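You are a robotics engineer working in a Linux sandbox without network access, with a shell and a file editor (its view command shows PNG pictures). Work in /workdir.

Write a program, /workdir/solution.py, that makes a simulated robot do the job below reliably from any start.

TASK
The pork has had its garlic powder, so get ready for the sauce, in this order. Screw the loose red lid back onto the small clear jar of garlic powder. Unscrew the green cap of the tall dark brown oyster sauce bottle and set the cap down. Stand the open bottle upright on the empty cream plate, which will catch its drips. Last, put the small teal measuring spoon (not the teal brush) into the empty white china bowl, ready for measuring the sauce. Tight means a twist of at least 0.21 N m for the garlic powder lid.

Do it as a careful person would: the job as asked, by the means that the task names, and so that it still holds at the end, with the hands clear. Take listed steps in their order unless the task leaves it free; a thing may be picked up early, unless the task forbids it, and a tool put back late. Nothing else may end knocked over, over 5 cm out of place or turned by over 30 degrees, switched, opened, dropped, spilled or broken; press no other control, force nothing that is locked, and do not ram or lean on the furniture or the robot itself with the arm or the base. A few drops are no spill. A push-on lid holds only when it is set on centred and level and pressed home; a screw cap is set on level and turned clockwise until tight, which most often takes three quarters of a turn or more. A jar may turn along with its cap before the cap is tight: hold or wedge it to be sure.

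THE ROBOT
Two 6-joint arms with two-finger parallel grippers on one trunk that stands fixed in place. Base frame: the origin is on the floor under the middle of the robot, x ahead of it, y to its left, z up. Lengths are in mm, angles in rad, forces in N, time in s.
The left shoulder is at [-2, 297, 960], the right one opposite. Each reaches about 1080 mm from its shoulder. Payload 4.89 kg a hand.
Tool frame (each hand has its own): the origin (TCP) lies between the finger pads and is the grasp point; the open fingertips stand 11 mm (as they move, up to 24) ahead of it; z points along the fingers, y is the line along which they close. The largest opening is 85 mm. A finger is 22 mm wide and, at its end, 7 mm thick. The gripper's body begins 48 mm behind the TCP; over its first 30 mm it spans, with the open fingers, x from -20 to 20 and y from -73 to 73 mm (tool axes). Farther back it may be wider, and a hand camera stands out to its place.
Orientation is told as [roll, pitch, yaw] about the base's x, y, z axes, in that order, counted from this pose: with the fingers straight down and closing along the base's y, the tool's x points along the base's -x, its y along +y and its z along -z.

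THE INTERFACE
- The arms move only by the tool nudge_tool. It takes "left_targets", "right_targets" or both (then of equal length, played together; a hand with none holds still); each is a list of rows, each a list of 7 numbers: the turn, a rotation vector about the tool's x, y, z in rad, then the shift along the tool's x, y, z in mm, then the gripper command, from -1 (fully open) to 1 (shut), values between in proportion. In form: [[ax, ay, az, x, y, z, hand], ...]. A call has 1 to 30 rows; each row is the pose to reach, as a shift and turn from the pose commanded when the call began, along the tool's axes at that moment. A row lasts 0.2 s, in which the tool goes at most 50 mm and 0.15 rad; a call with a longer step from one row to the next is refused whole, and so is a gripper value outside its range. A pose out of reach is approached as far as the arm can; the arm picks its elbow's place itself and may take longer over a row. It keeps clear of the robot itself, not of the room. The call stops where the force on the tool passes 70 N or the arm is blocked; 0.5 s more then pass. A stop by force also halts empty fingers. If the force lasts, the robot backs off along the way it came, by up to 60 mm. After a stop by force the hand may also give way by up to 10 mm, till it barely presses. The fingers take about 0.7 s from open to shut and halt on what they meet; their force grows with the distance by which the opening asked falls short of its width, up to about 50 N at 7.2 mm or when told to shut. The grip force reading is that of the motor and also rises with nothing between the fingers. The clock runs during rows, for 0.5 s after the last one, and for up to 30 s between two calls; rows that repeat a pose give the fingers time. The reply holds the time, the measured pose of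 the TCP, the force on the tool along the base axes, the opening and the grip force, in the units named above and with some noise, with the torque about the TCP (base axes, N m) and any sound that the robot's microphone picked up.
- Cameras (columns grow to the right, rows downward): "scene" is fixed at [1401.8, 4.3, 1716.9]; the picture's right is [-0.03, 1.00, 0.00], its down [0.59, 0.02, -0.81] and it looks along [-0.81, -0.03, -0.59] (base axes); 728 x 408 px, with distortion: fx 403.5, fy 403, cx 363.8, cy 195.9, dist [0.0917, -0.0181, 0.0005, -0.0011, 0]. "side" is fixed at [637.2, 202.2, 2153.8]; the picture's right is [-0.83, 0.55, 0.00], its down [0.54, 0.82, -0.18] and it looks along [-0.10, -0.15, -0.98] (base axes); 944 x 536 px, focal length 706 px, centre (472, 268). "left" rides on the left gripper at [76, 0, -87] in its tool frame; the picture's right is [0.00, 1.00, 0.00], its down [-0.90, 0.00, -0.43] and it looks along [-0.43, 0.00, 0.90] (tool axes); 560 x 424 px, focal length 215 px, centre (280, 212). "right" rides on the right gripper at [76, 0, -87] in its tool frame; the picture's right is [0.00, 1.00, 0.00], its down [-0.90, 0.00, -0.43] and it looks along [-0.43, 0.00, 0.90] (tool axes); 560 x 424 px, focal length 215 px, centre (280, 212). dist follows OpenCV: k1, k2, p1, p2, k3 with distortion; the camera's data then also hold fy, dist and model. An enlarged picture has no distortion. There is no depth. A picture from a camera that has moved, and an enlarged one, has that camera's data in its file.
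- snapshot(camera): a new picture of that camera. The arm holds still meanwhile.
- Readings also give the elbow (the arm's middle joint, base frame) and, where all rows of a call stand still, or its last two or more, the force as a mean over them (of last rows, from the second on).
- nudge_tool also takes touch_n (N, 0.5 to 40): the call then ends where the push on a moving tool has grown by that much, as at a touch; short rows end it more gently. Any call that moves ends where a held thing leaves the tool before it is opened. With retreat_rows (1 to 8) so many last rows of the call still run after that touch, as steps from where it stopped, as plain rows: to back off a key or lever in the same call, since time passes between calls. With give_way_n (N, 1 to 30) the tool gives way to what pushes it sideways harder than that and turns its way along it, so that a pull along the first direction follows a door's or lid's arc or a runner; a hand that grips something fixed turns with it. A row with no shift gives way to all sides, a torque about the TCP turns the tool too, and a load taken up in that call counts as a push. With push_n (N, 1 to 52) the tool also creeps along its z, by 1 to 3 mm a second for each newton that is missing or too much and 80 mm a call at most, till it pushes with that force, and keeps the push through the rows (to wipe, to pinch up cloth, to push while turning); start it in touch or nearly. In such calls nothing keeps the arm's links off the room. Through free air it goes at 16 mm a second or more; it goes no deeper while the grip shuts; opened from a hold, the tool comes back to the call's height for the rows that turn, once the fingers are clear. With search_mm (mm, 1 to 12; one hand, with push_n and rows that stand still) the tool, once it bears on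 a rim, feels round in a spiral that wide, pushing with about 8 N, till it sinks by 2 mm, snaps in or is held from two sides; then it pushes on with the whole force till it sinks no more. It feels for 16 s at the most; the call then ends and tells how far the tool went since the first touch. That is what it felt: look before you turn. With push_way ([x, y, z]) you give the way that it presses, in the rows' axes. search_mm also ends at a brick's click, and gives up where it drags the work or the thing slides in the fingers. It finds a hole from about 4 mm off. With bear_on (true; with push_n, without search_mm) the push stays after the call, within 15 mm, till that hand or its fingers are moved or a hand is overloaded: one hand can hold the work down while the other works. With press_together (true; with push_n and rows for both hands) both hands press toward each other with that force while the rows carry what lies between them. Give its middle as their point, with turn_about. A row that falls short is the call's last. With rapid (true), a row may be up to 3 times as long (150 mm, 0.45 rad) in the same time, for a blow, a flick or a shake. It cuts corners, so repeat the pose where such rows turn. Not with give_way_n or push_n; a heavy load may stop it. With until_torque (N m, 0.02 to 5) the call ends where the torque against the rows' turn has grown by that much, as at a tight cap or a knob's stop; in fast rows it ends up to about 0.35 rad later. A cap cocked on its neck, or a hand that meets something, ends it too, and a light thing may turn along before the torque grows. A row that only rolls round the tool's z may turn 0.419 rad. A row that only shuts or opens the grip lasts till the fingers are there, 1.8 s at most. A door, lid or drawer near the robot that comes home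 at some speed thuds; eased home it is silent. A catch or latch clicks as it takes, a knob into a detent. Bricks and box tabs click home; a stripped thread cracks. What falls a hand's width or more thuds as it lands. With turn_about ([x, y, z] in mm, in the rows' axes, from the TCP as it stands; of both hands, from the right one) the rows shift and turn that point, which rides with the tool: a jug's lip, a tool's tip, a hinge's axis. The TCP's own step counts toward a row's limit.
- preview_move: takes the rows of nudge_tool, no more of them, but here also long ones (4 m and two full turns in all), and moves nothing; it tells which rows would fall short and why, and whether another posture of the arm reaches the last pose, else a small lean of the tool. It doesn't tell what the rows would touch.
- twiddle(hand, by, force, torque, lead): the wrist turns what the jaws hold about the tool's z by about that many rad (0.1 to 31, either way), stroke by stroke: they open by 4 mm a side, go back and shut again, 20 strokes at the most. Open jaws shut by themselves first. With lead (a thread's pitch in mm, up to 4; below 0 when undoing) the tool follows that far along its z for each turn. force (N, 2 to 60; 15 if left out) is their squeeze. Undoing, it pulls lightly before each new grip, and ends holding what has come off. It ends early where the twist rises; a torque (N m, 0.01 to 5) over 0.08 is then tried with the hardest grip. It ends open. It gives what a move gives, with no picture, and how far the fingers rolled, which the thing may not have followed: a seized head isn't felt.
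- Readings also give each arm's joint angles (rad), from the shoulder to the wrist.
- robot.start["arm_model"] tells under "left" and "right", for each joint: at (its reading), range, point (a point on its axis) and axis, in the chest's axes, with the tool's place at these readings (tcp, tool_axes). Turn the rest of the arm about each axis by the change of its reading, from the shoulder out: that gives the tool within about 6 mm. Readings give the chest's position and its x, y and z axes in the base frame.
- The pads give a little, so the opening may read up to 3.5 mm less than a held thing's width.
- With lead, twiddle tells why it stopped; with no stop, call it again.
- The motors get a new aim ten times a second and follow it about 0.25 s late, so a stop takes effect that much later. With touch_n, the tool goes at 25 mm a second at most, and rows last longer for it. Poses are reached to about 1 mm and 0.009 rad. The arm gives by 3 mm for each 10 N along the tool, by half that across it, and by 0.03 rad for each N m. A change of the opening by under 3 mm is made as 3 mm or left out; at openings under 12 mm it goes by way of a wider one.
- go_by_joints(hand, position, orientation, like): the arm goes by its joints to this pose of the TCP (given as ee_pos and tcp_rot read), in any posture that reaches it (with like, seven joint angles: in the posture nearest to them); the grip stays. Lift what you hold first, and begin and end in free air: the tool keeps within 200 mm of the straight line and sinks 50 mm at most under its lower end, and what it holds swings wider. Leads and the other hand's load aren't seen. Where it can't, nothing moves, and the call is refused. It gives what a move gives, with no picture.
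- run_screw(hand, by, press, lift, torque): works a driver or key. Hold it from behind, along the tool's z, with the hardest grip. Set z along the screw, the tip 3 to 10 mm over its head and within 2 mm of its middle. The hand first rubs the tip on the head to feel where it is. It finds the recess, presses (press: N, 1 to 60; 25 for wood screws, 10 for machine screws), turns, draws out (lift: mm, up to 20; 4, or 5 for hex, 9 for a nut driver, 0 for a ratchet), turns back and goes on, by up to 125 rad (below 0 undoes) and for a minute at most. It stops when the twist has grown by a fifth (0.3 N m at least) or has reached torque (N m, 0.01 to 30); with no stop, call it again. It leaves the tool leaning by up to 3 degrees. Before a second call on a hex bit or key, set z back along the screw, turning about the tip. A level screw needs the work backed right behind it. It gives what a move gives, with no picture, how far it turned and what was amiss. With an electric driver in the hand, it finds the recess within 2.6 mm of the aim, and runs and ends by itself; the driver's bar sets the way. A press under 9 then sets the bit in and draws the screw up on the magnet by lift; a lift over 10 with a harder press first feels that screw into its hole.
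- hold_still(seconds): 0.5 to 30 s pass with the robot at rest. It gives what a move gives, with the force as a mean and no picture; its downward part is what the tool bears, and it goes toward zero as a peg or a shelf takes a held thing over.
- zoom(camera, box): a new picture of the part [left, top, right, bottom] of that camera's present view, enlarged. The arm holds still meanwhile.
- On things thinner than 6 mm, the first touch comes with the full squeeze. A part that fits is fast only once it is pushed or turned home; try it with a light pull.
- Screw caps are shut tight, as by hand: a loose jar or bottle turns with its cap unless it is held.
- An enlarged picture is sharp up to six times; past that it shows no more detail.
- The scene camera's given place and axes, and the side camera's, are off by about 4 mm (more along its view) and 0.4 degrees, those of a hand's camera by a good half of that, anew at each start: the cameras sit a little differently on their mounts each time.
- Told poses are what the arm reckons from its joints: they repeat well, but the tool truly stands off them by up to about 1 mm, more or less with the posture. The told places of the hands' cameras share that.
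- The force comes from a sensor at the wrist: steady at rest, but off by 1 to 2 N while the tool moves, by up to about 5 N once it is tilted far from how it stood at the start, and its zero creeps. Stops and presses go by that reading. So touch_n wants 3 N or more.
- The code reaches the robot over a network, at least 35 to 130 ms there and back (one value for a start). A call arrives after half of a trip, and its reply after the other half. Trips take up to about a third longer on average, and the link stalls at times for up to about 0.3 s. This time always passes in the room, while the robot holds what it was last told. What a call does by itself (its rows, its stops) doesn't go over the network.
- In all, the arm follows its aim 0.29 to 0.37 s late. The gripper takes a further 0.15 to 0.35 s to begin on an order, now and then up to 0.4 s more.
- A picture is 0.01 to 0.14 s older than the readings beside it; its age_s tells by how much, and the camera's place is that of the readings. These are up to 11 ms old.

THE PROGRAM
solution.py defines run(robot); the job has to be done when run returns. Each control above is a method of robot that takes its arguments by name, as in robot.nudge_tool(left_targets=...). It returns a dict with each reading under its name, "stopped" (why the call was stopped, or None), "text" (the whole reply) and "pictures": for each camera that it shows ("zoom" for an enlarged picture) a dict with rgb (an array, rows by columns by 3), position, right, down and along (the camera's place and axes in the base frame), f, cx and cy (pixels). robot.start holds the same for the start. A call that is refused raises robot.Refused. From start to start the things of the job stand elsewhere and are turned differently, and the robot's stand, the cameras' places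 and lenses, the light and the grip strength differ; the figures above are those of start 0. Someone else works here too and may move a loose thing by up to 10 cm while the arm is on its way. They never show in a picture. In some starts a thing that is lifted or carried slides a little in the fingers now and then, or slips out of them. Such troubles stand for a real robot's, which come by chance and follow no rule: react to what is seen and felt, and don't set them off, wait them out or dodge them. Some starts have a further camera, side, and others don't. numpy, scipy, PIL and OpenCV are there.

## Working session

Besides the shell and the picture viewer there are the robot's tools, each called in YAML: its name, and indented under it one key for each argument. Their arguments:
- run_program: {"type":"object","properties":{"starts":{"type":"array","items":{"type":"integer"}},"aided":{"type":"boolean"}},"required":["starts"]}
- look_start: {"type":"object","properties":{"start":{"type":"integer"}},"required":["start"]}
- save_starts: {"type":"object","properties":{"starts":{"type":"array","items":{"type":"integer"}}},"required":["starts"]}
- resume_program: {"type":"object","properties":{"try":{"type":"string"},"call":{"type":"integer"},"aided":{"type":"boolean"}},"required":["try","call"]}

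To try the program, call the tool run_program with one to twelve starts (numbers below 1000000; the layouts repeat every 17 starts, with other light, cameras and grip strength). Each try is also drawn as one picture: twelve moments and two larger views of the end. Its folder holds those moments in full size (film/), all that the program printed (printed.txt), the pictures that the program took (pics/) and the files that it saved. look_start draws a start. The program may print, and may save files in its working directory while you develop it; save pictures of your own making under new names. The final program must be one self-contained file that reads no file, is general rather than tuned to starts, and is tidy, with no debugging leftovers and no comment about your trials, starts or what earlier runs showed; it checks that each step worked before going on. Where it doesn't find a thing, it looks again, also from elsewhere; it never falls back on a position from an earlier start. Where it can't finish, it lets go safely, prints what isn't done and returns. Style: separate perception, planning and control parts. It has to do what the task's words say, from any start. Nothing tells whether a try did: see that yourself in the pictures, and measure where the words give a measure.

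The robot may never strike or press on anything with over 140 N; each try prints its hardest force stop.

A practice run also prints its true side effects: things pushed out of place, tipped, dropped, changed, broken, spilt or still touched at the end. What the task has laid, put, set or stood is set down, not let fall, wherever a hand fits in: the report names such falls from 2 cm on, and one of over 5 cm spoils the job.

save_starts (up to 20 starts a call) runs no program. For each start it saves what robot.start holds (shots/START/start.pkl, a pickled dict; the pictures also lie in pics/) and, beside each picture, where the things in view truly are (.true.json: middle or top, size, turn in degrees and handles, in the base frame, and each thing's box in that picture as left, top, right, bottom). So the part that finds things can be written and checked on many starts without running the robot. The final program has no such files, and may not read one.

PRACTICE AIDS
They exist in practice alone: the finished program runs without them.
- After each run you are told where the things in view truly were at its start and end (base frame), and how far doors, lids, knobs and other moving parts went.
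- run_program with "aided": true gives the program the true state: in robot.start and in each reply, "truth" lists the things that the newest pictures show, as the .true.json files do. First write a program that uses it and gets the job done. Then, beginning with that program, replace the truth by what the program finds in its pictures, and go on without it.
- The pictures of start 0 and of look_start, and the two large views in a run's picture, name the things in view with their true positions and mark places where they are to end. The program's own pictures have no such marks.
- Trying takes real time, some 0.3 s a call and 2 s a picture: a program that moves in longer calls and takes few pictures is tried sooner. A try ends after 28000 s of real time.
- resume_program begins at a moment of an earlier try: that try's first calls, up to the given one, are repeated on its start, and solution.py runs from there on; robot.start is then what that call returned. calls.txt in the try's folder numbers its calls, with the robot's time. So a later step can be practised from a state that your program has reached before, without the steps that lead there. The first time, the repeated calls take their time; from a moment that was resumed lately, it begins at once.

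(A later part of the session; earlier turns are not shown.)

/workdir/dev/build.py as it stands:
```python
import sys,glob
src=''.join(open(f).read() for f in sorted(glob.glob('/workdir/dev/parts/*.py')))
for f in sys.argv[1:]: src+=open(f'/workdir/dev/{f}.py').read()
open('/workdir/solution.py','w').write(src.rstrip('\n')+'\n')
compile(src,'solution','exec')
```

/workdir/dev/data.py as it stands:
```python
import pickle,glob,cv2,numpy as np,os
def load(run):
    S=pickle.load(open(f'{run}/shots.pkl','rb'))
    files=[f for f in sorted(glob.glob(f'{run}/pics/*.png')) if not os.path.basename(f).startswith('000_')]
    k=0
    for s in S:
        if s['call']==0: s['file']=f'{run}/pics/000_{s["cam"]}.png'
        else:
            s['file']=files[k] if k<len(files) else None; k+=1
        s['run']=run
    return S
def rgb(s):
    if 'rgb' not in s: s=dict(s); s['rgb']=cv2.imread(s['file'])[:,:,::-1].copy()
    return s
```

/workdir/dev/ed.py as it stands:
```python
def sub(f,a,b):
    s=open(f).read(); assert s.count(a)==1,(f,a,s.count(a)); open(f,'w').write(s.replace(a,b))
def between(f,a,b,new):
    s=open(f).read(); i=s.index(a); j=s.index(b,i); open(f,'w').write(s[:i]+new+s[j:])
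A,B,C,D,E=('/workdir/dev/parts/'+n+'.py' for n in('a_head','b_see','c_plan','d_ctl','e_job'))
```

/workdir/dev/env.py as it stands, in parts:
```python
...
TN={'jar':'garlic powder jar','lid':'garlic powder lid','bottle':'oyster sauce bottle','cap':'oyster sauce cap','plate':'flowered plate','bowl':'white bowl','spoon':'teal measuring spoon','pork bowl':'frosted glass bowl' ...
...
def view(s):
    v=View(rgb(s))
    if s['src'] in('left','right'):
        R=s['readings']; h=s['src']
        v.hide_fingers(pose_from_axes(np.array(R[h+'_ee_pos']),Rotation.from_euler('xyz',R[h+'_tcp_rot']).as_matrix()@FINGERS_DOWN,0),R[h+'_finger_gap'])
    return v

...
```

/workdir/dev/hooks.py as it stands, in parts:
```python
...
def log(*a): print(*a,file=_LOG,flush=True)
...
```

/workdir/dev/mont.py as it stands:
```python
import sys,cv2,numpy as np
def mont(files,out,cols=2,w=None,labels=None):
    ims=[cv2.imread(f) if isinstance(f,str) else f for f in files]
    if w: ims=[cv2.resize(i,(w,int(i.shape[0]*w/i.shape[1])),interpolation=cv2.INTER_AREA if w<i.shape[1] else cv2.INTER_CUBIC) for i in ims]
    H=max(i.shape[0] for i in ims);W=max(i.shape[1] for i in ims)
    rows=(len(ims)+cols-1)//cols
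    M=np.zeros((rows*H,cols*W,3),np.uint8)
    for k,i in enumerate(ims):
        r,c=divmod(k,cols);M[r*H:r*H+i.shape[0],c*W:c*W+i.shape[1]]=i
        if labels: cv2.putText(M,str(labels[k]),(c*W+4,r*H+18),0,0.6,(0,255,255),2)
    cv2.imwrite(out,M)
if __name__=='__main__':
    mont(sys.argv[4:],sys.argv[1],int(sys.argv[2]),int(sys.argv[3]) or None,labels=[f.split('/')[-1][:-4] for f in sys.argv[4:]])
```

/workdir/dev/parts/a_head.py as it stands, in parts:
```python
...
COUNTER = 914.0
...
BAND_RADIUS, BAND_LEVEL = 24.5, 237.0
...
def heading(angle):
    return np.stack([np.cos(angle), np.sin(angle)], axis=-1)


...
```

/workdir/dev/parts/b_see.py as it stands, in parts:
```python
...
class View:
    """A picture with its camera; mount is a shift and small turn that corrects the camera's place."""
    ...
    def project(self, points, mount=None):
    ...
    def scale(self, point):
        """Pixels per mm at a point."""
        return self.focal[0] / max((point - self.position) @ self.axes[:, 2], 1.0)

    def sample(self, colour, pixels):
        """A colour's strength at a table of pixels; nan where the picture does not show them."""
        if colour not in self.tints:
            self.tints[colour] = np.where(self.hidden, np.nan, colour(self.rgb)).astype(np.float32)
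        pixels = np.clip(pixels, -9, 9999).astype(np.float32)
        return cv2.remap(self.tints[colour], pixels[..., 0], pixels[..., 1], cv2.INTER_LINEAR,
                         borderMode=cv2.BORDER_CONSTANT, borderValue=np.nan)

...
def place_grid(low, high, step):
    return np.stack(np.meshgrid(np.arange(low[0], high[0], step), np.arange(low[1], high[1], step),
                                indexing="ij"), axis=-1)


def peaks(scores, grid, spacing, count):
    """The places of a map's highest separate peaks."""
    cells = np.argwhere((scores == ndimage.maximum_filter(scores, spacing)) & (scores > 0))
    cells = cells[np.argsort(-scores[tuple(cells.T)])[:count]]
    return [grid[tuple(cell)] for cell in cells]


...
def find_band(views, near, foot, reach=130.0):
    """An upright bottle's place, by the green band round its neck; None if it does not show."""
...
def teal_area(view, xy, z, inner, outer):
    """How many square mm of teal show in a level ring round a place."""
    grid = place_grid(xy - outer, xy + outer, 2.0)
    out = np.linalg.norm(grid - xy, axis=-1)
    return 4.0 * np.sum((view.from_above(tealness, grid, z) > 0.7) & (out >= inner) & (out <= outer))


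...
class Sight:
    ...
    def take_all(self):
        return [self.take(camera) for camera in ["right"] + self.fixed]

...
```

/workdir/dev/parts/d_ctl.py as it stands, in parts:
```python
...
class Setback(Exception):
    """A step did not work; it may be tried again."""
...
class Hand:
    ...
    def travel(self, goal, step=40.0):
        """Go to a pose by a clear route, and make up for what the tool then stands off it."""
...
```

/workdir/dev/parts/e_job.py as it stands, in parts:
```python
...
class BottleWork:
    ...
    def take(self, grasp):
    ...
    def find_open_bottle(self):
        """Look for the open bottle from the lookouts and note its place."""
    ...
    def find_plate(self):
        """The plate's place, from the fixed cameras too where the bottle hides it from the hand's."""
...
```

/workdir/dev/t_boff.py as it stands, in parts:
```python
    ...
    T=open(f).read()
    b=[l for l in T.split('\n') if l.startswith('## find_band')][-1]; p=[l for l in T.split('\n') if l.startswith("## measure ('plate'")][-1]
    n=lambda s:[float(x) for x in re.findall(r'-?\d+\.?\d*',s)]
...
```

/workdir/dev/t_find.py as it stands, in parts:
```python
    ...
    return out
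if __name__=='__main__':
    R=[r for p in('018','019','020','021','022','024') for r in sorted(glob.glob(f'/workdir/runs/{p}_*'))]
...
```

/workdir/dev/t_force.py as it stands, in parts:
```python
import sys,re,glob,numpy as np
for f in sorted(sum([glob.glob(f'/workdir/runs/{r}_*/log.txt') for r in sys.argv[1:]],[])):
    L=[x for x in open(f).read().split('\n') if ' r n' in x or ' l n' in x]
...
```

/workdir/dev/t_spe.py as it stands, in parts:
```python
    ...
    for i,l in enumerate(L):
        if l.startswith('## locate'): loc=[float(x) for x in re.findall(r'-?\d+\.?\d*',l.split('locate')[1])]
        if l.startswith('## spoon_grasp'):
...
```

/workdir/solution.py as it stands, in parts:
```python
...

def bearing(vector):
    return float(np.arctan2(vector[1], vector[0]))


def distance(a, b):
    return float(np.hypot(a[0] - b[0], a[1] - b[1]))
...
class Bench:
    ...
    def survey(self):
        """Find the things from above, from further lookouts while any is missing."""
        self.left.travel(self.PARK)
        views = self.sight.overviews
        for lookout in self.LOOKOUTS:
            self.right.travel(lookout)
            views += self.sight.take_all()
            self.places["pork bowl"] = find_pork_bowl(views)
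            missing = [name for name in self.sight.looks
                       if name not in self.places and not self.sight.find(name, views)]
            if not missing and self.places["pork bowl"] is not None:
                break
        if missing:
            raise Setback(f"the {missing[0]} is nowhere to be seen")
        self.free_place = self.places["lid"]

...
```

```bash
cd /workdir/dev && cat env.py && python3 - <<'E'
from env import *
S=load('/workdir/runs/026_start137')
ims=[]
for s in S:
    if s['call'] in (113,114,115):
        v=View(rgb(s)); im=np.ascontiguousarray(rgb(s)['rgb'][...,::-1]).copy()
        T=s['truth'][TN['bottle']]['centre']; c=np.array(T[:2],float)
        print(s['cam'],find_band([v],c,COUNTER),c)
        p=v.project(np.r_[c,COUNTER+BAND_LEVEL]); x,y=p.astype(int)
        cv2.circle(im,(x,y),1,(0,0,255),-1)
        im=cv2.copyMakeBorder(im,100,100,100,100,cv2.BORDER_CONSTANT)
        x=np.clip(x,0,im.shape[1]-200);y=np.clip(y,0,im.shape[0]-200)
        ims.append(cv2.resize(im[y+20:y+180,x+20:x+180],None,fx=3,fy=3,interpolation=cv2.INTER_CUBIC))
cv2.imwrite('../view/m.png',np.hstack(ims))
E
```

```text
import sys,glob,time,pickle,json; sys.path.insert(0,'/workdir/dev')
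from data import *
from mont import mont
exec(''.join(open(f).read() for f in sorted(glob.glob('/workdir/dev/parts/*.py'))))
TN={'jar':'garlic powder jar','lid':'garlic powder lid','bottle':'oyster sauce bottle','cap':'oyster sauce cap','plate':'flowered plate','bowl':'white bowl','spoon':'teal measuring spoon','pork bowl':'frosted glass bowl','brush':'teal pastry brush','cup':'brush cup'}
RUNS=sorted(glob.glob('/workdir/runs/012_*'))
np.set_printoptions(precision=2,suppress=True,linewidth=170)
def draw(fit):
    im=np.ascontiguousarray(fit.trace.view.rgb[...,::-1].astype(np.uint8)); t=fit.trace
    for p,e,f in zip(t.view.project(placed(t.points,fit.pose)),t.edges,t.found):
        cv2.circle(im,tuple(int(c*16) for c in p),16,(255,0,0),-1,shift=4)
        if f: cv2.circle(im,tuple(int(c*16) for c in e),16,(0,255,255),-1,shift=4)
    return im

def view(s):
    v=View(rgb(s))
    if s['src'] in('left','right'):
        R=s['readings']; h=s['src']
        v.hide_fingers(pose_from_axes(np.array(R[h+'_ee_pos']),Rotation.from_euler('xyz',R[h+'_tcp_rot']).as_matrix()@FINGERS_DOWN,0),R[h+'_finger_gap'])
    return v

def layout_truth(run):
    n=int(run.split('start')[1])%17; U={}
    for f in glob.glob(f'/workdir/shots/{n}/pics/*.true.json'):
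        for x in json.load(open(f))['things']: U[x['name']]=x
    return U
right [515. 103.] [517. 103.]
scene [499. 105.] [517. 103.]
side None [517. 103.]
```

View /workdir/view/m.png

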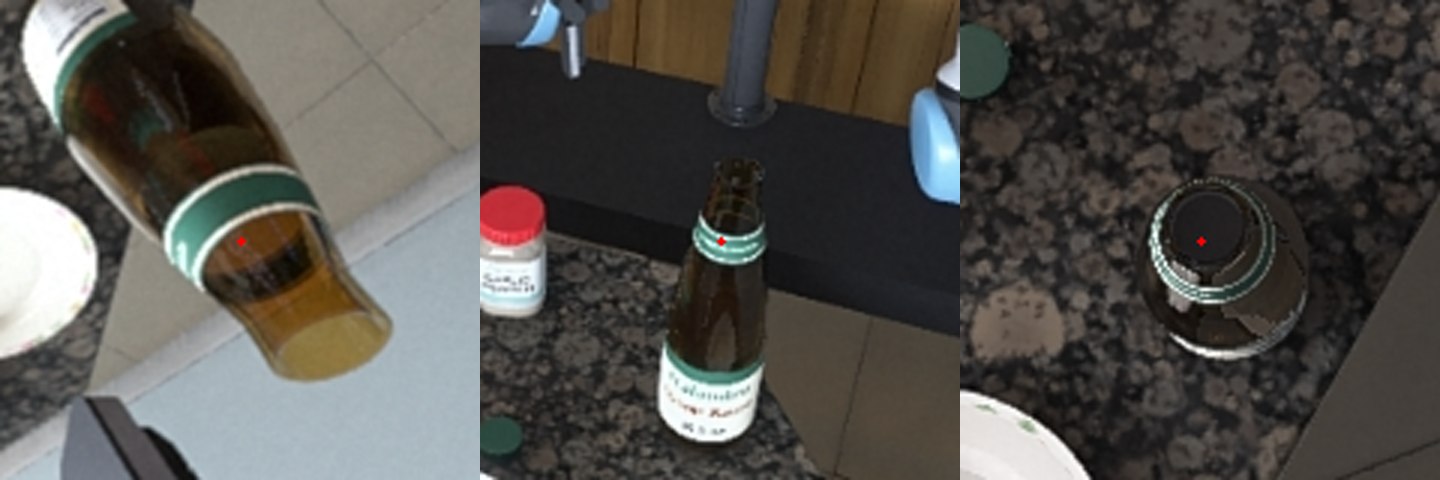

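```bash
cd /workdir/dev && cat > t_band2.py <<'E'
from env import *
import os,re
def band_scores(view,grid,foot):
    facing = np.arctan2(*np.moveaxis(view.position[:2] - grid, -1, 0)[::-1])
    def green(rise, radius, turns):
        level = np.full(facing.shape, foot + BAND_LEVEL + rise)
        points = [np.dstack([grid + radius * heading(facing + turn), level]) for turn in turns]
        return np.mean([np.abs(view.sample(greenness, view.project(row)) - 55) < 43 for row in points], axis=0)
    turns = np.linspace(-1.1, 1.1, 7)
    return (green(0, BAND_RADIUS, turns) * (1 - green(-22, 29, turns)) * (1 - green(24, 21, turns[2:5])) * (1 - green(0, BAND_RADIUS + 9, (-1.6, 1.6)))) ** 2
def cases():
    for d in sorted(glob.glob('/workdir/runs/02[3-9]_*')):
        if not os.path.exists(d+'/log.txt'): continue
        L=open(d+'/log.txt').read().split('\n'); S=None
        for i,l in enumerate(L):
            if l.startswith('## find_band'):
                v=[float(x) for x in re.findall(r'-?\d+\.?\d*',l)]
                if len(v)<3: continue
                T=np.array(v[-3:])
                if T[2]<1055: continue
                calls=[]
                for k in L[max(0,i-8):i][::-1]:
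                    m=re.match(r'\s+\[(\d+)\] snapshot (\w+)',k)
                    if m:
                        calls.append(int(m.group(1)))
                        if m.group(2)=='right': break
                if S is None: S=load(d)
                shots=[s for s in S if s['call'] in calls]
                if shots and np.linalg.norm(np.subtract(shots[0]['truth'][TN['bottle']]['centre'],T))<30 and d.split('_')[0][-3:]!='023x':
                    yield d,shots,T,('final' if 'watch' in L[i-1] else 'look')
if __name__=='__main__':
    for d,shots,T,kind in cases():
        foot=T[2]-147; grid=place_grid(T[:2]-100,T[:2]+100,2.0); out=[]
        for s in shots:
            v=view(s); sc=ndimage.gaussian_filter(band_scores(v,grid,foot),1.5)
            p=peaks(sc,grid,9,1)
            out.append(f"{s['cam']} {sc.max():.2f} {(p[0]-T[:2]).astype(int) if p else None} s{v.scale(np.r_[T[:2],1150]):.2f}")
        if kind=='look' or '026' in d: print(d[14:],kind,T[:2],' | '.join(out))
E
python3 t_band2.py
```

```text
024_start87 look [560. -30.] right 0.51 [2 0] s0.96 | scene 0.97 [0 0] s0.44 | side 0.31 [0 2] s0.70
025_start120 look [432.  15.] right 0.70 [4 0] s1.25 | scene 0.98 [ 4 -4] s0.34 | side 0.33 [-6  0] s0.70
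025_start122 look [549.  49.] right 0.73 [ 2 -4] s0.86 | scene 0.89 [14  4] s0.34 | side 0.41 [0 0] s0.64
025_start126 look [756. 216.] right 0.89 [0 2] s0.50 | scene 0.92 [2 2] s0.59 | side 0.51 [4 4] s0.48
025_start129 look [586.  59.] right 0.55 [2 2] s0.79 | scene 0.84 [12 -2] s0.31 | side 0.27 [0 0] s0.61
025_start87 look [560. -22.] right 0.50 [0 0] s0.95 | scene 0.97 [0 0] s0.44 | side 0.36 [-2  0] s0.70
026_start126 look [653. 124.] right 0.85 [0 0] s0.64 | scene 0.81 [6 8] s0.53 | side 0.57 [4 4] s0.47
026_start126 final [802. 187.] right 0.88 [0 0] s0.59 | scene 0.77 [4 6] s0.59 | side 0.50 [4 4] s0.49
026_start136 look [605. 139.] right 0.79 [ 2 -6] s0.69 | scene 0.87 [  2 -10] s0.35 | side 0.11 [-2  0] s0.67
026_start136 final [745. 227.] right 0.87 [ 0 -6] s0.60 | scene 0.69 [  2 -12] s0.38 | side 0.13 [-4 -2] s0.67
026_start137 look [517. 103.] right 0.90 [-2  0] s0.85 | scene 0.95 [-18   2] s0.43 | side 0.17 [-4  0] s0.77
026_start137 look [509. 100.] right 0.89 [0 0] s0.87 | scene 0.96 [-18   2] s0.43 | side 0.16 [-4  0] s0.77
026_start137 look [503. 102.] right 0.90 [-2  2] s0.89 | scene 0.95 [-20   2] s0.43 | side 0.23 [-4  0] s0.77
026_start137 look [502. 103.] right 0.88 [0 0] s0.89 | scene 0.96 [-18   0] s0.43 | side 0.20 [-4  0] s0.77
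026_start137 look [503. 102.] right 0.90 [-2  2] s0.88 | scene 0.96 [-20   2] s0.43 | side 0.23 [-4  0] s0.77
026_start138 look [595.  22.] right 0.69 [-2  2] s0.82 | scene 0.92 [ 2 14] s0.36 | side 0.58 [-4 -4] s0.55
026_start138 look [603.  24.] right 0.64 [0 2] s0.80 | scene 0.94 [ 4 12] s0.36 | side 0.61 [-4 -4] s0.55
026_start138 final [771. 135.] right 0.85 [0 0] s0.52 | scene 0.92 [ 6 14] s0.35 | side 0.79 [-4 -4] s0.54
026_start139 look [593.  94.] right 0.85 [2 0] s0.74 | scene 0.92 [-8  4] s0.49 | side 0.15 [-2  4] s0.75
026_start139 look [595.  95.] right 0.86 [2 0] s0.73 | scene 0.90 [-8  4] s0.49 | side 0.12 [-2  2] s0.75
026_start139 final [751. 193.] right 0.92 [ 4 -2] s0.52 | scene 0.80 [-6  6] s0.55 | side 0.13 [-2  2] s0.76
026_start140 look [565.  86.] right 0.87 [-4  4] s0.79 | scene 0.97 [0 4] s0.32 | side 0.32 [-2 -4] s0.69
026_start140 final [694. 189.] right 0.86 [2 2] s0.60 | scene 0.96 [2 2] s0.33 | side 0.20 [ 0 -4] s0.71
026_start141 look [487.  51.] right 0.80 [ 2 -2] s1.00 | scene 0.97 [-6 -8] s0.41 | side 0.63 [-4  0] s0.46
026_start141 look [486.  41.] right 0.79 [2 0] s1.02 | scene 0.97 [-4 -8] s0.41 | side 0.57 [-4  2] s0.46
026_start141 look [561.  70.] right 0.67 [ 0 -2] s0.81 | scene 0.97 [-8 -8] s0.44 | side 0.49 [-4  0] s0.47
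026_start141 final [700. 183.] right 0.89 [-4 -6] s0.55 | scene 0.97 [-6 -6] s0.50 | side 0.43 [-4  0] s0.47
026_start142 look [609. 116.] right 0.77 [ 0 -4] s0.70 | scene 0.92 [-2 -2] s0.51 | side 0.09 [ 4 -2] s0.56
026_start142 final [758. 228.] right 0.74 [-4 -2] s0.59 | scene 0.92 [0 0] s0.61 | side 0.13 [ 4 -2] s0.58
026_start144 look [573.  94.] right 0.91 [2 6] s0.77 | scene 0.97 [8 4] s0.44 | side 0.77 [4 4] s0.42
026_start144 final [768. 188.] right 0.94 [6 4] s0.58 | scene 0.94 [10  2] s0.53 | side 0.64 [4 6] s0.43
026_start145 look [595. 127.] right 0.72 [-4 -4] s0.71 | scene 0.97 [-12   0] s0.45 | side 0.47 [-2 -4] s0.51
026_start145 final [757. 230.] right 0.80 [0 0] s0.59 | scene 0.97 [-6  0] s0.52 | side 0.35 [-2 -4] s0.52
```

```bash
cd /workdir/dev && python3 - <<'E'
from ed import *
between(B,"def find_band(","def teal_area(",'''def band_scores(view, grid, foot):
    """For each place, how well the view shows the green band round the neck of a bottle standing there."""
    facing = np.arctan2(*np.moveaxis(view.position[:2] - grid, -1, 0)[::-1])
    turns = np.linspace(-1.1, 1.1, 7)

    def green(rise, radius, turns):
        level = np.full(facing.shape, foot + BAND_LEVEL + rise)
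        points = [np.dstack([grid + radius * heading(facing + turn), level]) for turn in turns]
        return np.mean([np.abs(view.sample(greenness, view.project(row)) - 55) < 43 for row in points], axis=0)

    scores = (green(0, BAND_RADIUS, turns) * (1 - green(-22, 29, turns)) * (1 - green(24, 21, turns[2:5]))
              * (1 - green(0, BAND_RADIUS + 9, (-1.6, 1.6))))
    return ndimage.gaussian_filter(scores ** 2, 1.5)


def find_band(views, near, foot):
    """An upright bottle's place, from the first of the views that shows its band; None if none does."""
    grid = place_grid(near - 130, near + 130, 2.0)
    for view in views:
        scores = band_scores(view, grid, foot)
        if scores.max() > 0.3:
            return peaks(scores, grid, 9, 1)[0]
    return None


''')
between(E,"    def find_open_bottle(self):","    def find_plate(self):",'''    def find_open_bottle(self):
        """Look for the open bottle from the lookouts, at last with the fixed cameras, and note its place."""
        for lookout in self.bench.LOOKOUTS[::-1]:
            self.right.travel(lookout)
            views = self.sight.take_all() if lookout is self.bench.LOOKOUTS[0] else [self.sight.take("right")]
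            xy = find_band(views, self.places["bottle"], self.floor)
            if xy is not None:
                self.places["bottle"] = xy
                return
        raise Setback("the open bottle does not show upright")

''')
E
cat > t_band3.py <<'E'
from t_band2 import *
import env
rng=np.random.default_rng(0); worst=0; n=0; fp=0
for d,shots,T,kind in cases():
    foot=T[2]-147; V=[view(s) for s in shots]
    for k in range(3):
        near=T[:2]+rng.uniform(-100,100,2)
        p=env.find_band(V[:1],near,foot); n+=1
        e=None if p is None else np.linalg.norm(p-T[:2])
        if e is None or e>9: print(d,kind,p,T)
    # where there is no bottle
    for off in ((0,-260),(0,260),(260,0),(-260,0)):
        g=place_grid(T[:2]+off-130,T[:2]+off+130,2.0)
        m=[round(float(env.band_scores(v,g,foot).max()),2) for v in V]
        if max(m)>0.25: fp+=1; print('  false',d[14:],off,m)
print(n,fp)
E
python3 t_band3.py | tail -40
```

```text
  false 026_start137 (260, 0) [0.27, 0.26, 0.01]
  false 026_start137 (0, -260) [0.12, 0.26, 0.18]
  false 026_start137 (260, 0) [0.23, 0.26, 0.01]
  false 026_start137 (0, -260) [0.12, 0.44, 0.18]
  false 026_start137 (260, 0) [0.25, 0.26, 0.01]
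  false 026_start137 (-260, 0) [0.0, 0.46, 0.0]
  false 026_start137 (0, -260) [0.12, 0.51, 0.21]
  false 026_start137 (260, 0) [0.25, 0.26, 0.0]
  false 026_start137 (0, -260) [0.12, 0.41, 0.18]
  false 026_start137 (260, 0) [0.26, 0.26, 0.01]
  false 026_start138 (0, -260) [0.37, 0.43, 0.16]
  false 026_start138 (0, -260) [0.37, 0.4, 0.17]
  false 026_start138 (-260, 0) [0.0, 0.02, 0.26]
  false 026_start138 (0, -260) [0.36, 0.12, 0.2]
  false 026_start138 (-260, 0) [0.46, 0.57, 0.17]
  false 026_start139 (0, -260) [0.46, 0.12, 0.2]
  false 026_start139 (0, -260) [0.45, 0.12, 0.16]
  false 026_start139 (-260, 0) [0.0, 0.34, 0.01]
  false 026_start139 (0, -260) [0.48, 0.14, 0.17]
  false 026_start139 (-260, 0) [0.37, 0.0, 0.03]
  false 026_start140 (0, -260) [0.14, 0.55, 0.04]
  false 026_start140 (0, -260) [0.1, 0.44, 0.04]
  false 026_start140 (-260, 0) [0.33, 0.73, 0.04]
  false 026_start141 (260, 0) [0.22, 0.35, 0.05]
  false 026_start141 (260, 0) [0.25, 0.39, 0.04]
  false 026_start141 (0, -260) [0.29, 0.2, 0.06]
  false 026_start141 (-260, 0) [0.63, 0.17, 0.29]
  false 026_start142 (0, -260) [0.35, 0.22, 0.05]
  false 026_start142 (260, 0) [0.25, 0.26, 0.0]
  false 026_start142 (-260, 0) [0.08, 0.27, 0.01]
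  false 026_start142 (-260, 0) [0.6, 0.51, 0.06]
  false 026_start144 (260, 0) [0.26, 0.76, 0.0]
  false 026_start144 (0, -260) [0.07, 0.26, 0.07]
  false 026_start144 (260, 0) [0.01, 0.36, 0.11]
  false 026_start144 (-260, 0) [0.77, 0.27, 0.0]
  false 026_start145 (0, -260) [0.37, 0.07, 0.06]
  false 026_start145 (260, 0) [0.21, 0.9, 0.0]
  false 026_start145 (260, 0) [0.05, 0.88, 0.11]
  false 026_start145 (-260, 0) [0.39, 0.42, 0.25]
150 83
```

```bash
cd /workdir/dev && python3 - <<'E'
from ed import *
between(B,"def find_band(","def teal_area(",'''def find_band(views, near, foot):
    """An upright bottle's place, or None; all views vote on it, then the first and nearest has the last word."""
    grid = place_grid(near - 130, near + 130, 2.0)
    scores = np.array([band_scores(view, grid, foot) for view in views])
    if scores.sum(axis=0).max() < 0.45:
        return None
    xy = peaks(scores.sum(axis=0), grid, 9, 1)[0]
    close_by = scores[0] * (np.linalg.norm(grid - xy, axis=-1) < 28)
    return peaks(close_by, grid, 9, 1)[0] if close_by.max() > 0.3 else xy


''')
between(E,"    def find_open_bottle(self):","    def find_plate(self):",'''    def find_open_bottle(self):
        """Look for the open bottle from the lookouts and note its place."""
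        for lookout in self.bench.LOOKOUTS[::-1]:
            self.right.travel(lookout)
            xy = find_band(self.sight.take_all(), self.places["bottle"], self.floor)
            if xy is not None:
                self.places["bottle"] = xy
                return
        raise Setback("the open bottle does not show upright")

''')
E
cat > t_band3.py <<'E'
from t_band2 import *
import env
rng=np.random.default_rng(0); es=[]
for d,shots,T,kind in cases():
    foot=T[2]-147; V=[view(s) for s in shots]
    for k in range(4):
        near=T[:2]+rng.uniform(-100,100,2)
        p=env.find_band(V[:3-k%2],near,foot)
        e=999 if p is None else np.linalg.norm(p-T[:2]); es.append(e)
        if e>9: print(d,kind,p,T)
print(len(es),np.percentile(es,[50,90,100]))
E
python3 t_band3.py | tail -40
```

```text
/workdir/runs/025_start126 final [860.84 232.2 ] [ 883.  235. 1076.]
/workdir/runs/025_start126 final [860.59 233.55] [ 883.  235. 1076.]
/workdir/runs/025_start126 final [860.82 232.22] [ 883.  235. 1076.]
/workdir/runs/025_start126 final [861.26 232.34] [ 883.  235. 1076.]
/workdir/runs/026_start144 final [776.12 192.81] [ 768.  188. 1066.]
200 [ 2.83  6.41 22.46]
```

```bash
cd /workdir && grep -l Traceback runs/02*/log.txt runs/019*/log.txt 2>/dev/null; python3 - <<'E'
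import glob,re
for f in sorted(glob.glob('/workdir/dev/parts/*.py')):
    s=open(f).read().strip('\n')+'\n'
    open(f,'w').write(s if 'a_head' in f else '\n\n'+s)
E
python3 dev/build.py && python3 - <<'E'
import re,ast
s=open('/workdir/solution.py').read(); L=s.split('\n')
print(len(L),'lines; longest',max(map(len,L)),[i+1 for i,l in enumerate(L) if len(l)>120])
t=ast.parse(s); names=set()
for n in ast.walk(t):
    if isinstance(n,(ast.FunctionDef,ast.ClassDef)): names.add(n.name)
    if isinstance(n,ast.Name) and isinstance(n.ctx,ast.Store): names.add(n.id)
    if isinstance(n,ast.Attribute) and isinstance(n.ctx,ast.Store): names.add(n.attr)
    if isinstance(n,ast.arg): names.add(n.arg)
for n in sorted(names):
    if len(re.findall(r'\b'+n+r'\b',s))<2: print('unused',n)
# attributes stored but never loaded
st={n.attr for n in ast.walk(t) if isinstance(n,ast.Attribute) and isinstance(n.ctx,ast.Store)}
ld={n.attr for n in ast.walk(t) if isinstance(n,ast.Attribute) and isinstance(n.ctx,ast.Load)}
print(st-ld)
for f in ast.walk(t):
    if isinstance(f,ast.FunctionDef):
        used={n.id for n in ast.walk(f) if isinstance(n,ast.Name) and isinstance(n.ctx,ast.Load)}
        loc={n.id for n in ast.walk(f) if isinstance(n,ast.Name) and isinstance(n.ctx,ast.Store)}|{a.arg for a in f.args.args}
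        u=loc-used-{'_','self'}
        if u: print(f.name,u)
print([l for l in L if '#' in l and not l.startswith('# ==')])
print(re.findall(r'open\(|pickle|truth|print\(',s))
E
python3 -m pyflakes solution.py 2>&1 | head; python3 -m pycodestyle --max-line-length=120 solution.py 2>&1 | head
```

```text
1753 lines; longest 120 []
unused bearing
set()
["# The things' shapes", 'BOTTLE_TAPER = ((40.0, 55.0, 68.3, 78.0), (268.0, 224.0, 186.0, 158.0))  # widths, and their heights', 'BOWL_INSIDE = ((42, 56, 62, 69, 76, 99), (10, 20, 30, 60, 87, 200))  # radii, and their heights', '# What the arms keep clear of: stacks of rings (foot and top above the counter, outer and inner radius).', '# Geometry', '# Perception', '# Planning', '# Control', '# The steps of the job', '    FOOT_SWING = 6.0  # the foot of a bottle held by its tapering part swings away from the hand', '    FINGER_TRAVEL = 7.0  # closing at a slant, the lower finger would rise off the counter by a share of this']
['print(']
python3.13: No module named pyflakes
python3.13: No module named pycodestyle
```

```bash
cd /workdir/dev && python3 - <<'E'
from ed import *
sub(A,'''def bearing(vector):
    return float(np.arctan2(vector[1], vector[0]))


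''','')
sub(E,'''        views = self.sight.overviews
        for lookout in self.LOOKOUTS:
            self.right.travel(lookout)
            views += self.sight.take_all()
''','''        views = self.sight.overviews
        for lookout in self.LOOKOUTS:
            self.right.travel(lookout)
            views.extend(self.sight.take_all())
''')
E
cd /workdir && python3 dev/build.py && cp solution.py dev/sol_027.py && ls runs/026_start137 && head -5 runs/026_start137/calls.txt | cut -c1-300
```

```text
calls.txt
film
film.png
log.txt
pics
printed.txt
shots.pkl
solution.py
1 0.1 s snapshot
2 2.4 s nudge_tool
3 4.5 s nudge_tool
4 4.5 s snapshot
5 4.6 s snapshot
```

run_program:
  starts: [200,201,202,203,204,205,206,207,208,209,210,211]

```text
start 200: the program ran to its end; ended at 231 s after 138 calls; force stops 0; side effects: none; picture: runs/027_start200/film.png
truly, at the start (base frame, mm): garlic powder jar middle [557.0, -65.0, 970.0], turned 96.0 degrees; oyster sauce bottle middle [585.0, 51.0, 1061.0], turned -73.0 degrees; flowered plate middle [800.0, 180.0, 926.0], turned 90.0 degrees; teal measuring spoon middle [964.0, -324.0, 917.0], turned -97.0 degrees; white bowl middle [875.0, -40.0, 957.0], turned 90.0 degrees; oyster sauce cap middle [585.0, 51.0, 1204.0], turned -73.0 degrees
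truly, at the end (base frame, mm): garlic powder jar middle [558.0, -64.0, 970.0], turned 95.0 degrees; oyster sauce bottle middle [795.0, 182.0, 1066.0], turned -73.0 degrees; flowered plate middle [800.0, 180.0, 926.0], turned 90.0 degrees; teal measuring spoon middle [884.0, -32.0, 954.0], turned -137.0 degrees; white bowl middle [875.0, -40.0, 957.0], turned 90.0 degrees; garlic powder lid middle [558.0, -64.0, 1021.0], turned -65.0 degrees; oyster sauce cap middle [713.0, -57.0, 921.0], turned 172.0 degrees; frosted glass bowl middle [674.0, -380.0, 992.0], turned 90.0 degrees
truly, parts that move: kitchen scale tare button slides from 0 (shut) to 2 (open) mm: -0 at the start, -0 to -0 on the way, -0 at the end

start 201: the program ran to its end; ended at 255 s after 148 calls; force stops 0; side effects: none; picture: runs/027_start201/film.png
truly, at the start (base frame, mm): garlic powder jar middle [545.0, -55.0, 970.0], turned -164.0 degrees; oyster sauce bottle middle [620.0, 40.0, 1061.0], turned 90.0 degrees; flowered plate middle [800.0, 180.0, 926.0], turned 90.0 degrees; teal measuring spoon middle [890.0, -293.0, 917.0], turned -164.0 degrees; white bowl middle [875.0, -40.0, 957.0], turned 90.0 degrees; oyster sauce cap middle [620.0, 40.0, 1204.0], turned 90.0 degrees
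truly, at the end (base frame, mm): garlic powder jar middle [547.0, -55.0, 970.0], turned -165.0 degrees; oyster sauce bottle middle [798.0, 181.0, 1066.0], turned 91.0 degrees; flowered plate middle [800.0, 180.0, 926.0], turned 90.0 degrees; teal measuring spoon middle [876.0, -40.0, 948.0], turned -122.0 degrees; white bowl middle [875.0, -40.0, 957.0], turned 90.0 degrees; garlic powder lid middle [547.0, -55.0, 1021.0], turned -63.0 degrees; oyster sauce cap middle [711.0, -60.0, 921.0], turned -28.0 degrees; frosted glass bowl middle [674.0, -380.0, 992.0], turned 90.0 degrees
truly, parts that move: kitchen scale tare button slides from 0 (shut) to 2 (open) mm: -0 at the start, -0 to -0 on the way, -0 at the end

start 202: the program ran to its end; ended at 237 s after 137 calls; force stops 0; side effects: none; picture: runs/027_start202/film.png
truly, at the start (base frame, mm): garlic powder jar middle [485.0, -65.0, 970.0], turned 105.0 degrees; oyster sauce bottle middle [539.0, 67.0, 1061.0], turned -163.0 degrees; flowered plate middle [750.0, 230.0, 926.0], turned 90.0 degrees; teal measuring spoon middle [858.0, -246.0, 917.0], turned -38.0 degrees; white bowl middle [825.0, 10.0, 957.0], turned 90.0 degrees; oyster sauce cap middle [539.0, 67.0, 1204.0], turned -163.0 degrees
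truly, at the end (base frame, mm): garlic powder jar middle [486.0, -64.0, 970.0], turned 107.0 degrees; oyster sauce bottle middle [744.0, 231.0, 1066.0], turned -164.0 degrees; flowered plate middle [750.0, 230.0, 926.0], turned 90.0 degrees; teal measuring spoon middle [832.0, 7.0, 952.0], turned -20.0 degrees; white bowl middle [829.0, 11.0, 957.0], turned 87.0 degrees; garlic powder lid middle [486.0, -64.0, 1021.0], turned -60.0 degrees; frosted glass bowl middle [624.0, -330.0, 992.0], turned 90.0 degrees; oyster sauce cap middle [661.0, -5.0, 921.0], turned 80.0 degrees; cutting board middle [566.0, -322.0, 922.0], turned 99.0 degrees
truly, parts that move: kitchen scale tare button slides from 0 (shut) to 2 (open) mm: -0 at the start, -0 to -0 on the way, -0 at the end

start 203: the program ran to its end; ended at 245 s after 151 calls; force stops 0; side effects: none; picture: runs/027_start203/film.png
truly, at the start (base frame, mm): garlic powder jar middle [445.0, 9.0, 970.0], turned 136.0 degrees; oyster sauce bottle middle [570.0, 90.0, 1061.0], turned 90.0 degrees; flowered plate middle [750.0, 230.0, 926.0], turned 90.0 degrees; teal measuring spoon middle [805.0, -301.0, 917.0], turned 82.0 degrees; white bowl middle [825.0, 10.0, 957.0], turned 90.0 degrees; oyster sauce cap middle [570.0, 90.0, 1204.0], turned 90.0 degrees
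truly, at the end (base frame, mm): garlic powder jar middle [445.0, 10.0, 970.0], turned 138.0 degrees; oyster sauce bottle middle [748.0, 232.0, 1066.0], turned 90.0 degrees; flowered plate middle [750.0, 230.0, 926.0], turned 90.0 degrees; teal measuring spoon middle [814.0, 7.0, 951.0], turned -166.0 degrees; white bowl middle [825.0, 10.0, 957.0], turned 90.0 degrees; garlic powder lid middle [445.0, 10.0, 1021.0], turned -77.0 degrees; frosted glass bowl middle [624.0, -330.0, 992.0], turned 90.0 degrees; oyster sauce cap middle [663.0, -11.0, 921.0], turned -22.0 degrees; cutting board middle [566.0, -322.0, 922.0], turned 98.0 degrees

start 204: the program ran to its end; ended at 262 s after 149 calls; force stops 0; side effects: none; picture: runs/027_start204/film.png
truly, at the start (base frame, mm): garlic powder jar middle [485.0, -65.0, 970.0], turned 105.0 degrees; oyster sauce bottle middle [469.0, 41.0, 1061.0], turned -1.0 degrees; flowered plate middle [750.0, 230.0, 926.0], turned 90.0 degrees; teal measuring spoon middle [854.0, -282.0, 917.0], turned 1.0 degrees; white bowl middle [825.0, 10.0, 957.0], turned 90.0 degrees; oyster sauce cap middle [469.0, 41.0, 1204.0], turned -1.0 degrees
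truly, at the end (base frame, mm): garlic powder jar middle [486.0, -64.0, 970.0], turned 108.0 degrees; oyster sauce bottle middle [750.0, 230.0, 1066.0], turned -1.0 degrees; flowered plate middle [750.0, 230.0, 926.0], turned 90.0 degrees; teal measuring spoon middle [827.0, 10.0, 950.0], turned 40.0 degrees; white bowl middle [823.0, 10.0, 957.0], turned 91.0 degrees; garlic powder lid middle [486.0, -64.0, 1021.0], turned -22.0 degrees; frosted glass bowl middle [624.0, -330.0, 992.0], turned 90.0 degrees; oyster sauce cap middle [661.0, -6.0, 921.0], turned -115.0 degrees; cutting board middle [566.0, -322.0, 922.0], turned 99.0 degrees
truly, parts that move: kitchen scale tare button slides from 0 (shut) to 2 (open) mm: -0 at the start, -0 to -0 on the way, -0 at the end

start 205: the program ran to its end; ended at 240 s after 140 calls; force stops 0; side effects: none; picture: runs/027_start205/film.png
truly, at the start (base frame, mm): garlic powder jar middle [435.0, -115.0, 970.0], turned 105.0 degrees; oyster sauce bottle middle [432.0, 15.0, 1061.0], turned 94.0 degrees; flowered plate middle [700.0, 180.0, 926.0], turned 90.0 degrees; teal measuring spoon middle [788.0, -178.0, 917.0], turned 3.0 degrees; white bowl middle [775.0, -40.0, 957.0], turned 90.0 degrees; oyster sauce cap middle [432.0, 15.0, 1204.0], turned 94.0 degrees
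truly, at the end (base frame, mm): garlic powder jar middle [435.0, -115.0, 970.0], turned 108.0 degrees; oyster sauce bottle middle [696.0, 184.0, 1066.0], turned 94.0 degrees; flowered plate middle [700.0, 180.0, 926.0], turned 90.0 degrees; teal measuring spoon middle [770.0, -38.0, 948.0], turned 38.0 degrees; white bowl middle [775.0, -40.0, 957.0], turned 90.0 degrees; garlic powder lid middle [435.0, -115.0, 1021.0], turned -51.0 degrees; oyster sauce cap middle [611.0, -63.0, 921.0], turned -23.0 degrees; frosted glass bowl middle [574.0, -380.0, 992.0], turned 90.0 degrees
truly, parts that move: kitchen scale tare button slides from 0 (shut) to 2 (open) mm: -0 at the start, -0 to -0 on the way, -0 at the end

start 206: the program ran to its end; ended at 278 s after 175 calls; force stops 0; side effects: none; picture: runs/027_start206/film.png
truly, at the start (base frame, mm): garlic powder jar middle [517.0, -116.0, 970.0], turned -85.0 degrees; oyster sauce bottle middle [544.0, -17.0, 1061.0], turned 101.0 degrees; flowered plate middle [750.0, 130.0, 926.0], turned 90.0 degrees; teal measuring spoon middle [856.0, -357.0, 917.0], turned -96.0 degrees; white bowl middle [825.0, -90.0, 957.0], turned 90.0 degrees; oyster sauce cap middle [544.0, -17.0, 1204.0], turned 101.0 degrees
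truly, at the end (base frame, mm): garlic powder jar middle [518.0, -116.0, 970.0], turned -84.0 degrees; oyster sauce bottle middle [749.0, 132.0, 1066.0], turned 101.0 degrees; flowered plate middle [750.0, 130.0, 926.0], turned 90.0 degrees; teal measuring spoon middle [825.0, -89.0, 949.0], turned -103.0 degrees; white bowl middle [825.0, -90.0, 957.0], turned 90.0 degrees; garlic powder lid middle [518.0, -116.0, 1021.0], turned -166.0 degrees; oyster sauce cap middle [661.0, -109.0, 921.0], turned 11.0 degrees; frosted glass bowl middle [624.0, -430.0, 992.0], turned 90.0 degrees
truly, parts that move: kitchen scale tare button slides from 0 (shut) to 2 (open) mm: -0 at the start, -0 to -0 on the way, -0 at the end

start 207: the program ran to its end; ended at 229 s after 137 calls; force stops 0; side effects: none; picture: runs/027_start207/film.png
truly, at the start (base frame, mm): garlic powder jar middle [496.0, -72.0, 970.0], turned -167.0 degrees; oyster sauce bottle middle [541.0, 46.0, 1061.0], turned 25.0 degrees; flowered plate middle [750.0, 180.0, 926.0], turned 90.0 degrees; teal measuring spoon middle [875.0, -309.0, 917.0], turned -115.0 degrees; white bowl middle [825.0, -40.0, 957.0], turned 90.0 degrees; oyster sauce cap middle [541.0, 46.0, 1204.0], turned 25.0 degrees
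truly, at the end (base frame, mm): garlic powder jar middle [497.0, -71.0, 970.0], turned -167.0 degrees; oyster sauce bottle middle [744.0, 184.0, 1066.0], turned 27.0 degrees; flowered plate middle [750.0, 180.0, 926.0], turned 90.0 degrees; teal measuring spoon middle [830.0, -33.0, 952.0], turned -116.0 degrees; white bowl middle [825.0, -40.0, 957.0], turned 90.0 degrees; garlic powder lid middle [497.0, -71.0, 1021.0], turned -51.0 degrees; oyster sauce cap middle [662.0, -62.0, 921.0], turned -90.0 degrees; frosted glass bowl middle [624.0, -380.0, 992.0], turned 90.0 degrees
truly, parts that move: kitchen scale tare button slides from 0 (shut) to 2 (open) mm: -0 at the start, -0 to -0 on the way, -0 at the end

start 208: the program ran to its end; ended at 255 s after 146 calls; force stops 0; side effects: none; picture: runs/027_start208/film.png
truly, at the start (base frame, mm): garlic powder jar middle [441.0, -76.0, 970.0], turned 75.0 degrees; oyster sauce bottle middle [467.0, 47.0, 1061.0], turned 155.0 degrees; flowered plate middle [700.0, 180.0, 926.0], turned 90.0 degrees; teal measuring spoon middle [817.0, -381.0, 917.0], turned -84.0 degrees; white bowl middle [775.0, -40.0, 957.0], turned 90.0 degrees; oyster sauce cap middle [467.0, 47.0, 1204.0], turned 155.0 degrees; frosted glass bowl middle [574.0, -380.0, 992.0], turned 90.0 degrees
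truly, at the end (base frame, mm): garlic powder jar middle [443.0, -76.0, 970.0], turned 78.0 degrees; oyster sauce bottle middle [707.0, 176.0, 1066.0], turned 151.0 degrees; flowered plate middle [700.0, 180.0, 926.0], turned 90.0 degrees; teal measuring spoon middle [778.0, -36.0, 951.0], turned -108.0 degrees; white bowl middle [775.0, -40.0, 957.0], turned 90.0 degrees; garlic powder lid middle [443.0, -76.0, 1021.0], turned -35.0 degrees; oyster sauce cap middle [610.0, -59.0, 921.0], turned 39.0 degrees; frosted glass bowl middle [574.0, -380.0, 992.0], turned 90.0 degrees

start 209: the program ran to its end; ended at 244 s after 139 calls; force stops 0; side effects: none; picture: runs/027_start209/film.png
truly, at the start (base frame, mm): garlic powder jar middle [487.0, -66.0, 970.0], turned 12.0 degrees; oyster sauce bottle middle [490.0, 51.0, 1061.0], turned -148.0 degrees; flowered plate middle [700.0, 180.0, 926.0], turned 90.0 degrees; teal measuring spoon middle [785.0, -318.0, 917.0], turned 142.0 degrees; white bowl middle [775.0, -40.0, 957.0], turned 90.0 degrees; oyster sauce cap middle [490.0, 51.0, 1204.0], turned -148.0 degrees
truly, at the end (base frame, mm): garlic powder jar middle [488.0, -65.0, 970.0], turned 12.0 degrees; oyster sauce bottle middle [704.0, 178.0, 1066.0], turned -148.0 degrees; flowered plate middle [700.0, 180.0, 926.0], turned 90.0 degrees; teal measuring spoon middle [782.0, -42.0, 953.0], turned 150.0 degrees; white bowl middle [775.0, -40.0, 957.0], turned 90.0 degrees; garlic powder lid middle [488.0, -65.0, 1021.0], turned -69.0 degrees; oyster sauce cap middle [608.0, -60.0, 921.0], turned 119.0 degrees; frosted glass bowl middle [574.0, -380.0, 992.0], turned 90.0 degrees

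start 210: the program ran to its end; ended at 290 s after 168 calls; force stops 0; side effects: none; picture: runs/027_start210/film.png
truly, at the start (base frame, mm): garlic powder jar middle [456.0, 60.0, 970.0], turned -146.0 degrees; oyster sauce bottle middle [570.0, 90.0, 1061.0], turned 90.0 degrees; flowered plate middle [750.0, 230.0, 926.0], turned 90.0 degrees; teal measuring spoon middle [809.0, -294.0, 917.0], turned -93.0 degrees; white bowl middle [825.0, 10.0, 957.0], turned 90.0 degrees; oyster sauce cap middle [570.0, 90.0, 1204.0], turned 90.0 degrees
truly, at the end (base frame, mm): garlic powder jar middle [457.0, 61.0, 970.0], turned -145.0 degrees; oyster sauce bottle middle [744.0, 228.0, 1066.0], turned 89.0 degrees; flowered plate middle [750.0, 230.0, 926.0], turned 90.0 degrees; teal measuring spoon middle [808.0, 10.0, 952.0], turned -4.0 degrees; white bowl middle [825.0, 10.0, 957.0], turned 90.0 degrees; garlic powder lid middle [457.0, 61.0, 1021.0], turned -98.0 degrees; frosted glass bowl middle [624.0, -330.0, 992.0], turned 90.0 degrees; oyster sauce cap middle [665.0, -8.0, 921.0], turned -24.0 degrees; cutting board middle [566.0, -322.0, 922.0], turned 99.0 degrees
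truly, parts that move: kitchen scale tare button slides from 0 (shut) to 2 (open) mm: -0 at the start, -0 to -0 on the way, -0 at the end

start 211: the program ran to its end; ended at 235 s after 145 calls; force stops 0; side effects: none; picture: runs/027_start211/film.png
truly, at the start (base frame, mm): garlic powder jar middle [494.0, -41.0, 970.0], turned -134.0 degrees; oyster sauce bottle middle [618.0, 68.0, 1061.0], turned 139.0 degrees; flowered plate middle [800.0, 180.0, 926.0], turned 90.0 degrees; teal measuring spoon middle [925.0, -284.0, 917.0], turned 96.0 degrees; white bowl middle [875.0, -40.0, 957.0], turned 90.0 degrees; oyster sauce cap middle [618.0, 68.0, 1204.0], turned 139.0 degrees
truly, at the end (base frame, mm): garlic powder jar middle [495.0, -39.0, 970.0], turned -132.0 degrees; oyster sauce bottle middle [804.0, 181.0, 1066.0], turned 138.0 degrees; flowered plate middle [800.0, 180.0, 926.0], turned 90.0 degrees; teal measuring spoon middle [886.0, -48.0, 953.0], turned 139.0 degrees; white bowl middle [875.0, -40.0, 957.0], turned 90.0 degrees; garlic powder lid middle [495.0, -39.0, 1021.0], turned -85.0 degrees; frosted glass bowl middle [674.0, -380.0, 992.0], turned 90.0 degrees; oyster sauce cap middle [728.0, -57.0, 921.0], turned 22.0 degrees
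truly, parts that move: kitchen scale tare button slides from 0 (shut) to 2 (open) mm: -0 at the start, -0 to -0 on the way, -0 at the end
```

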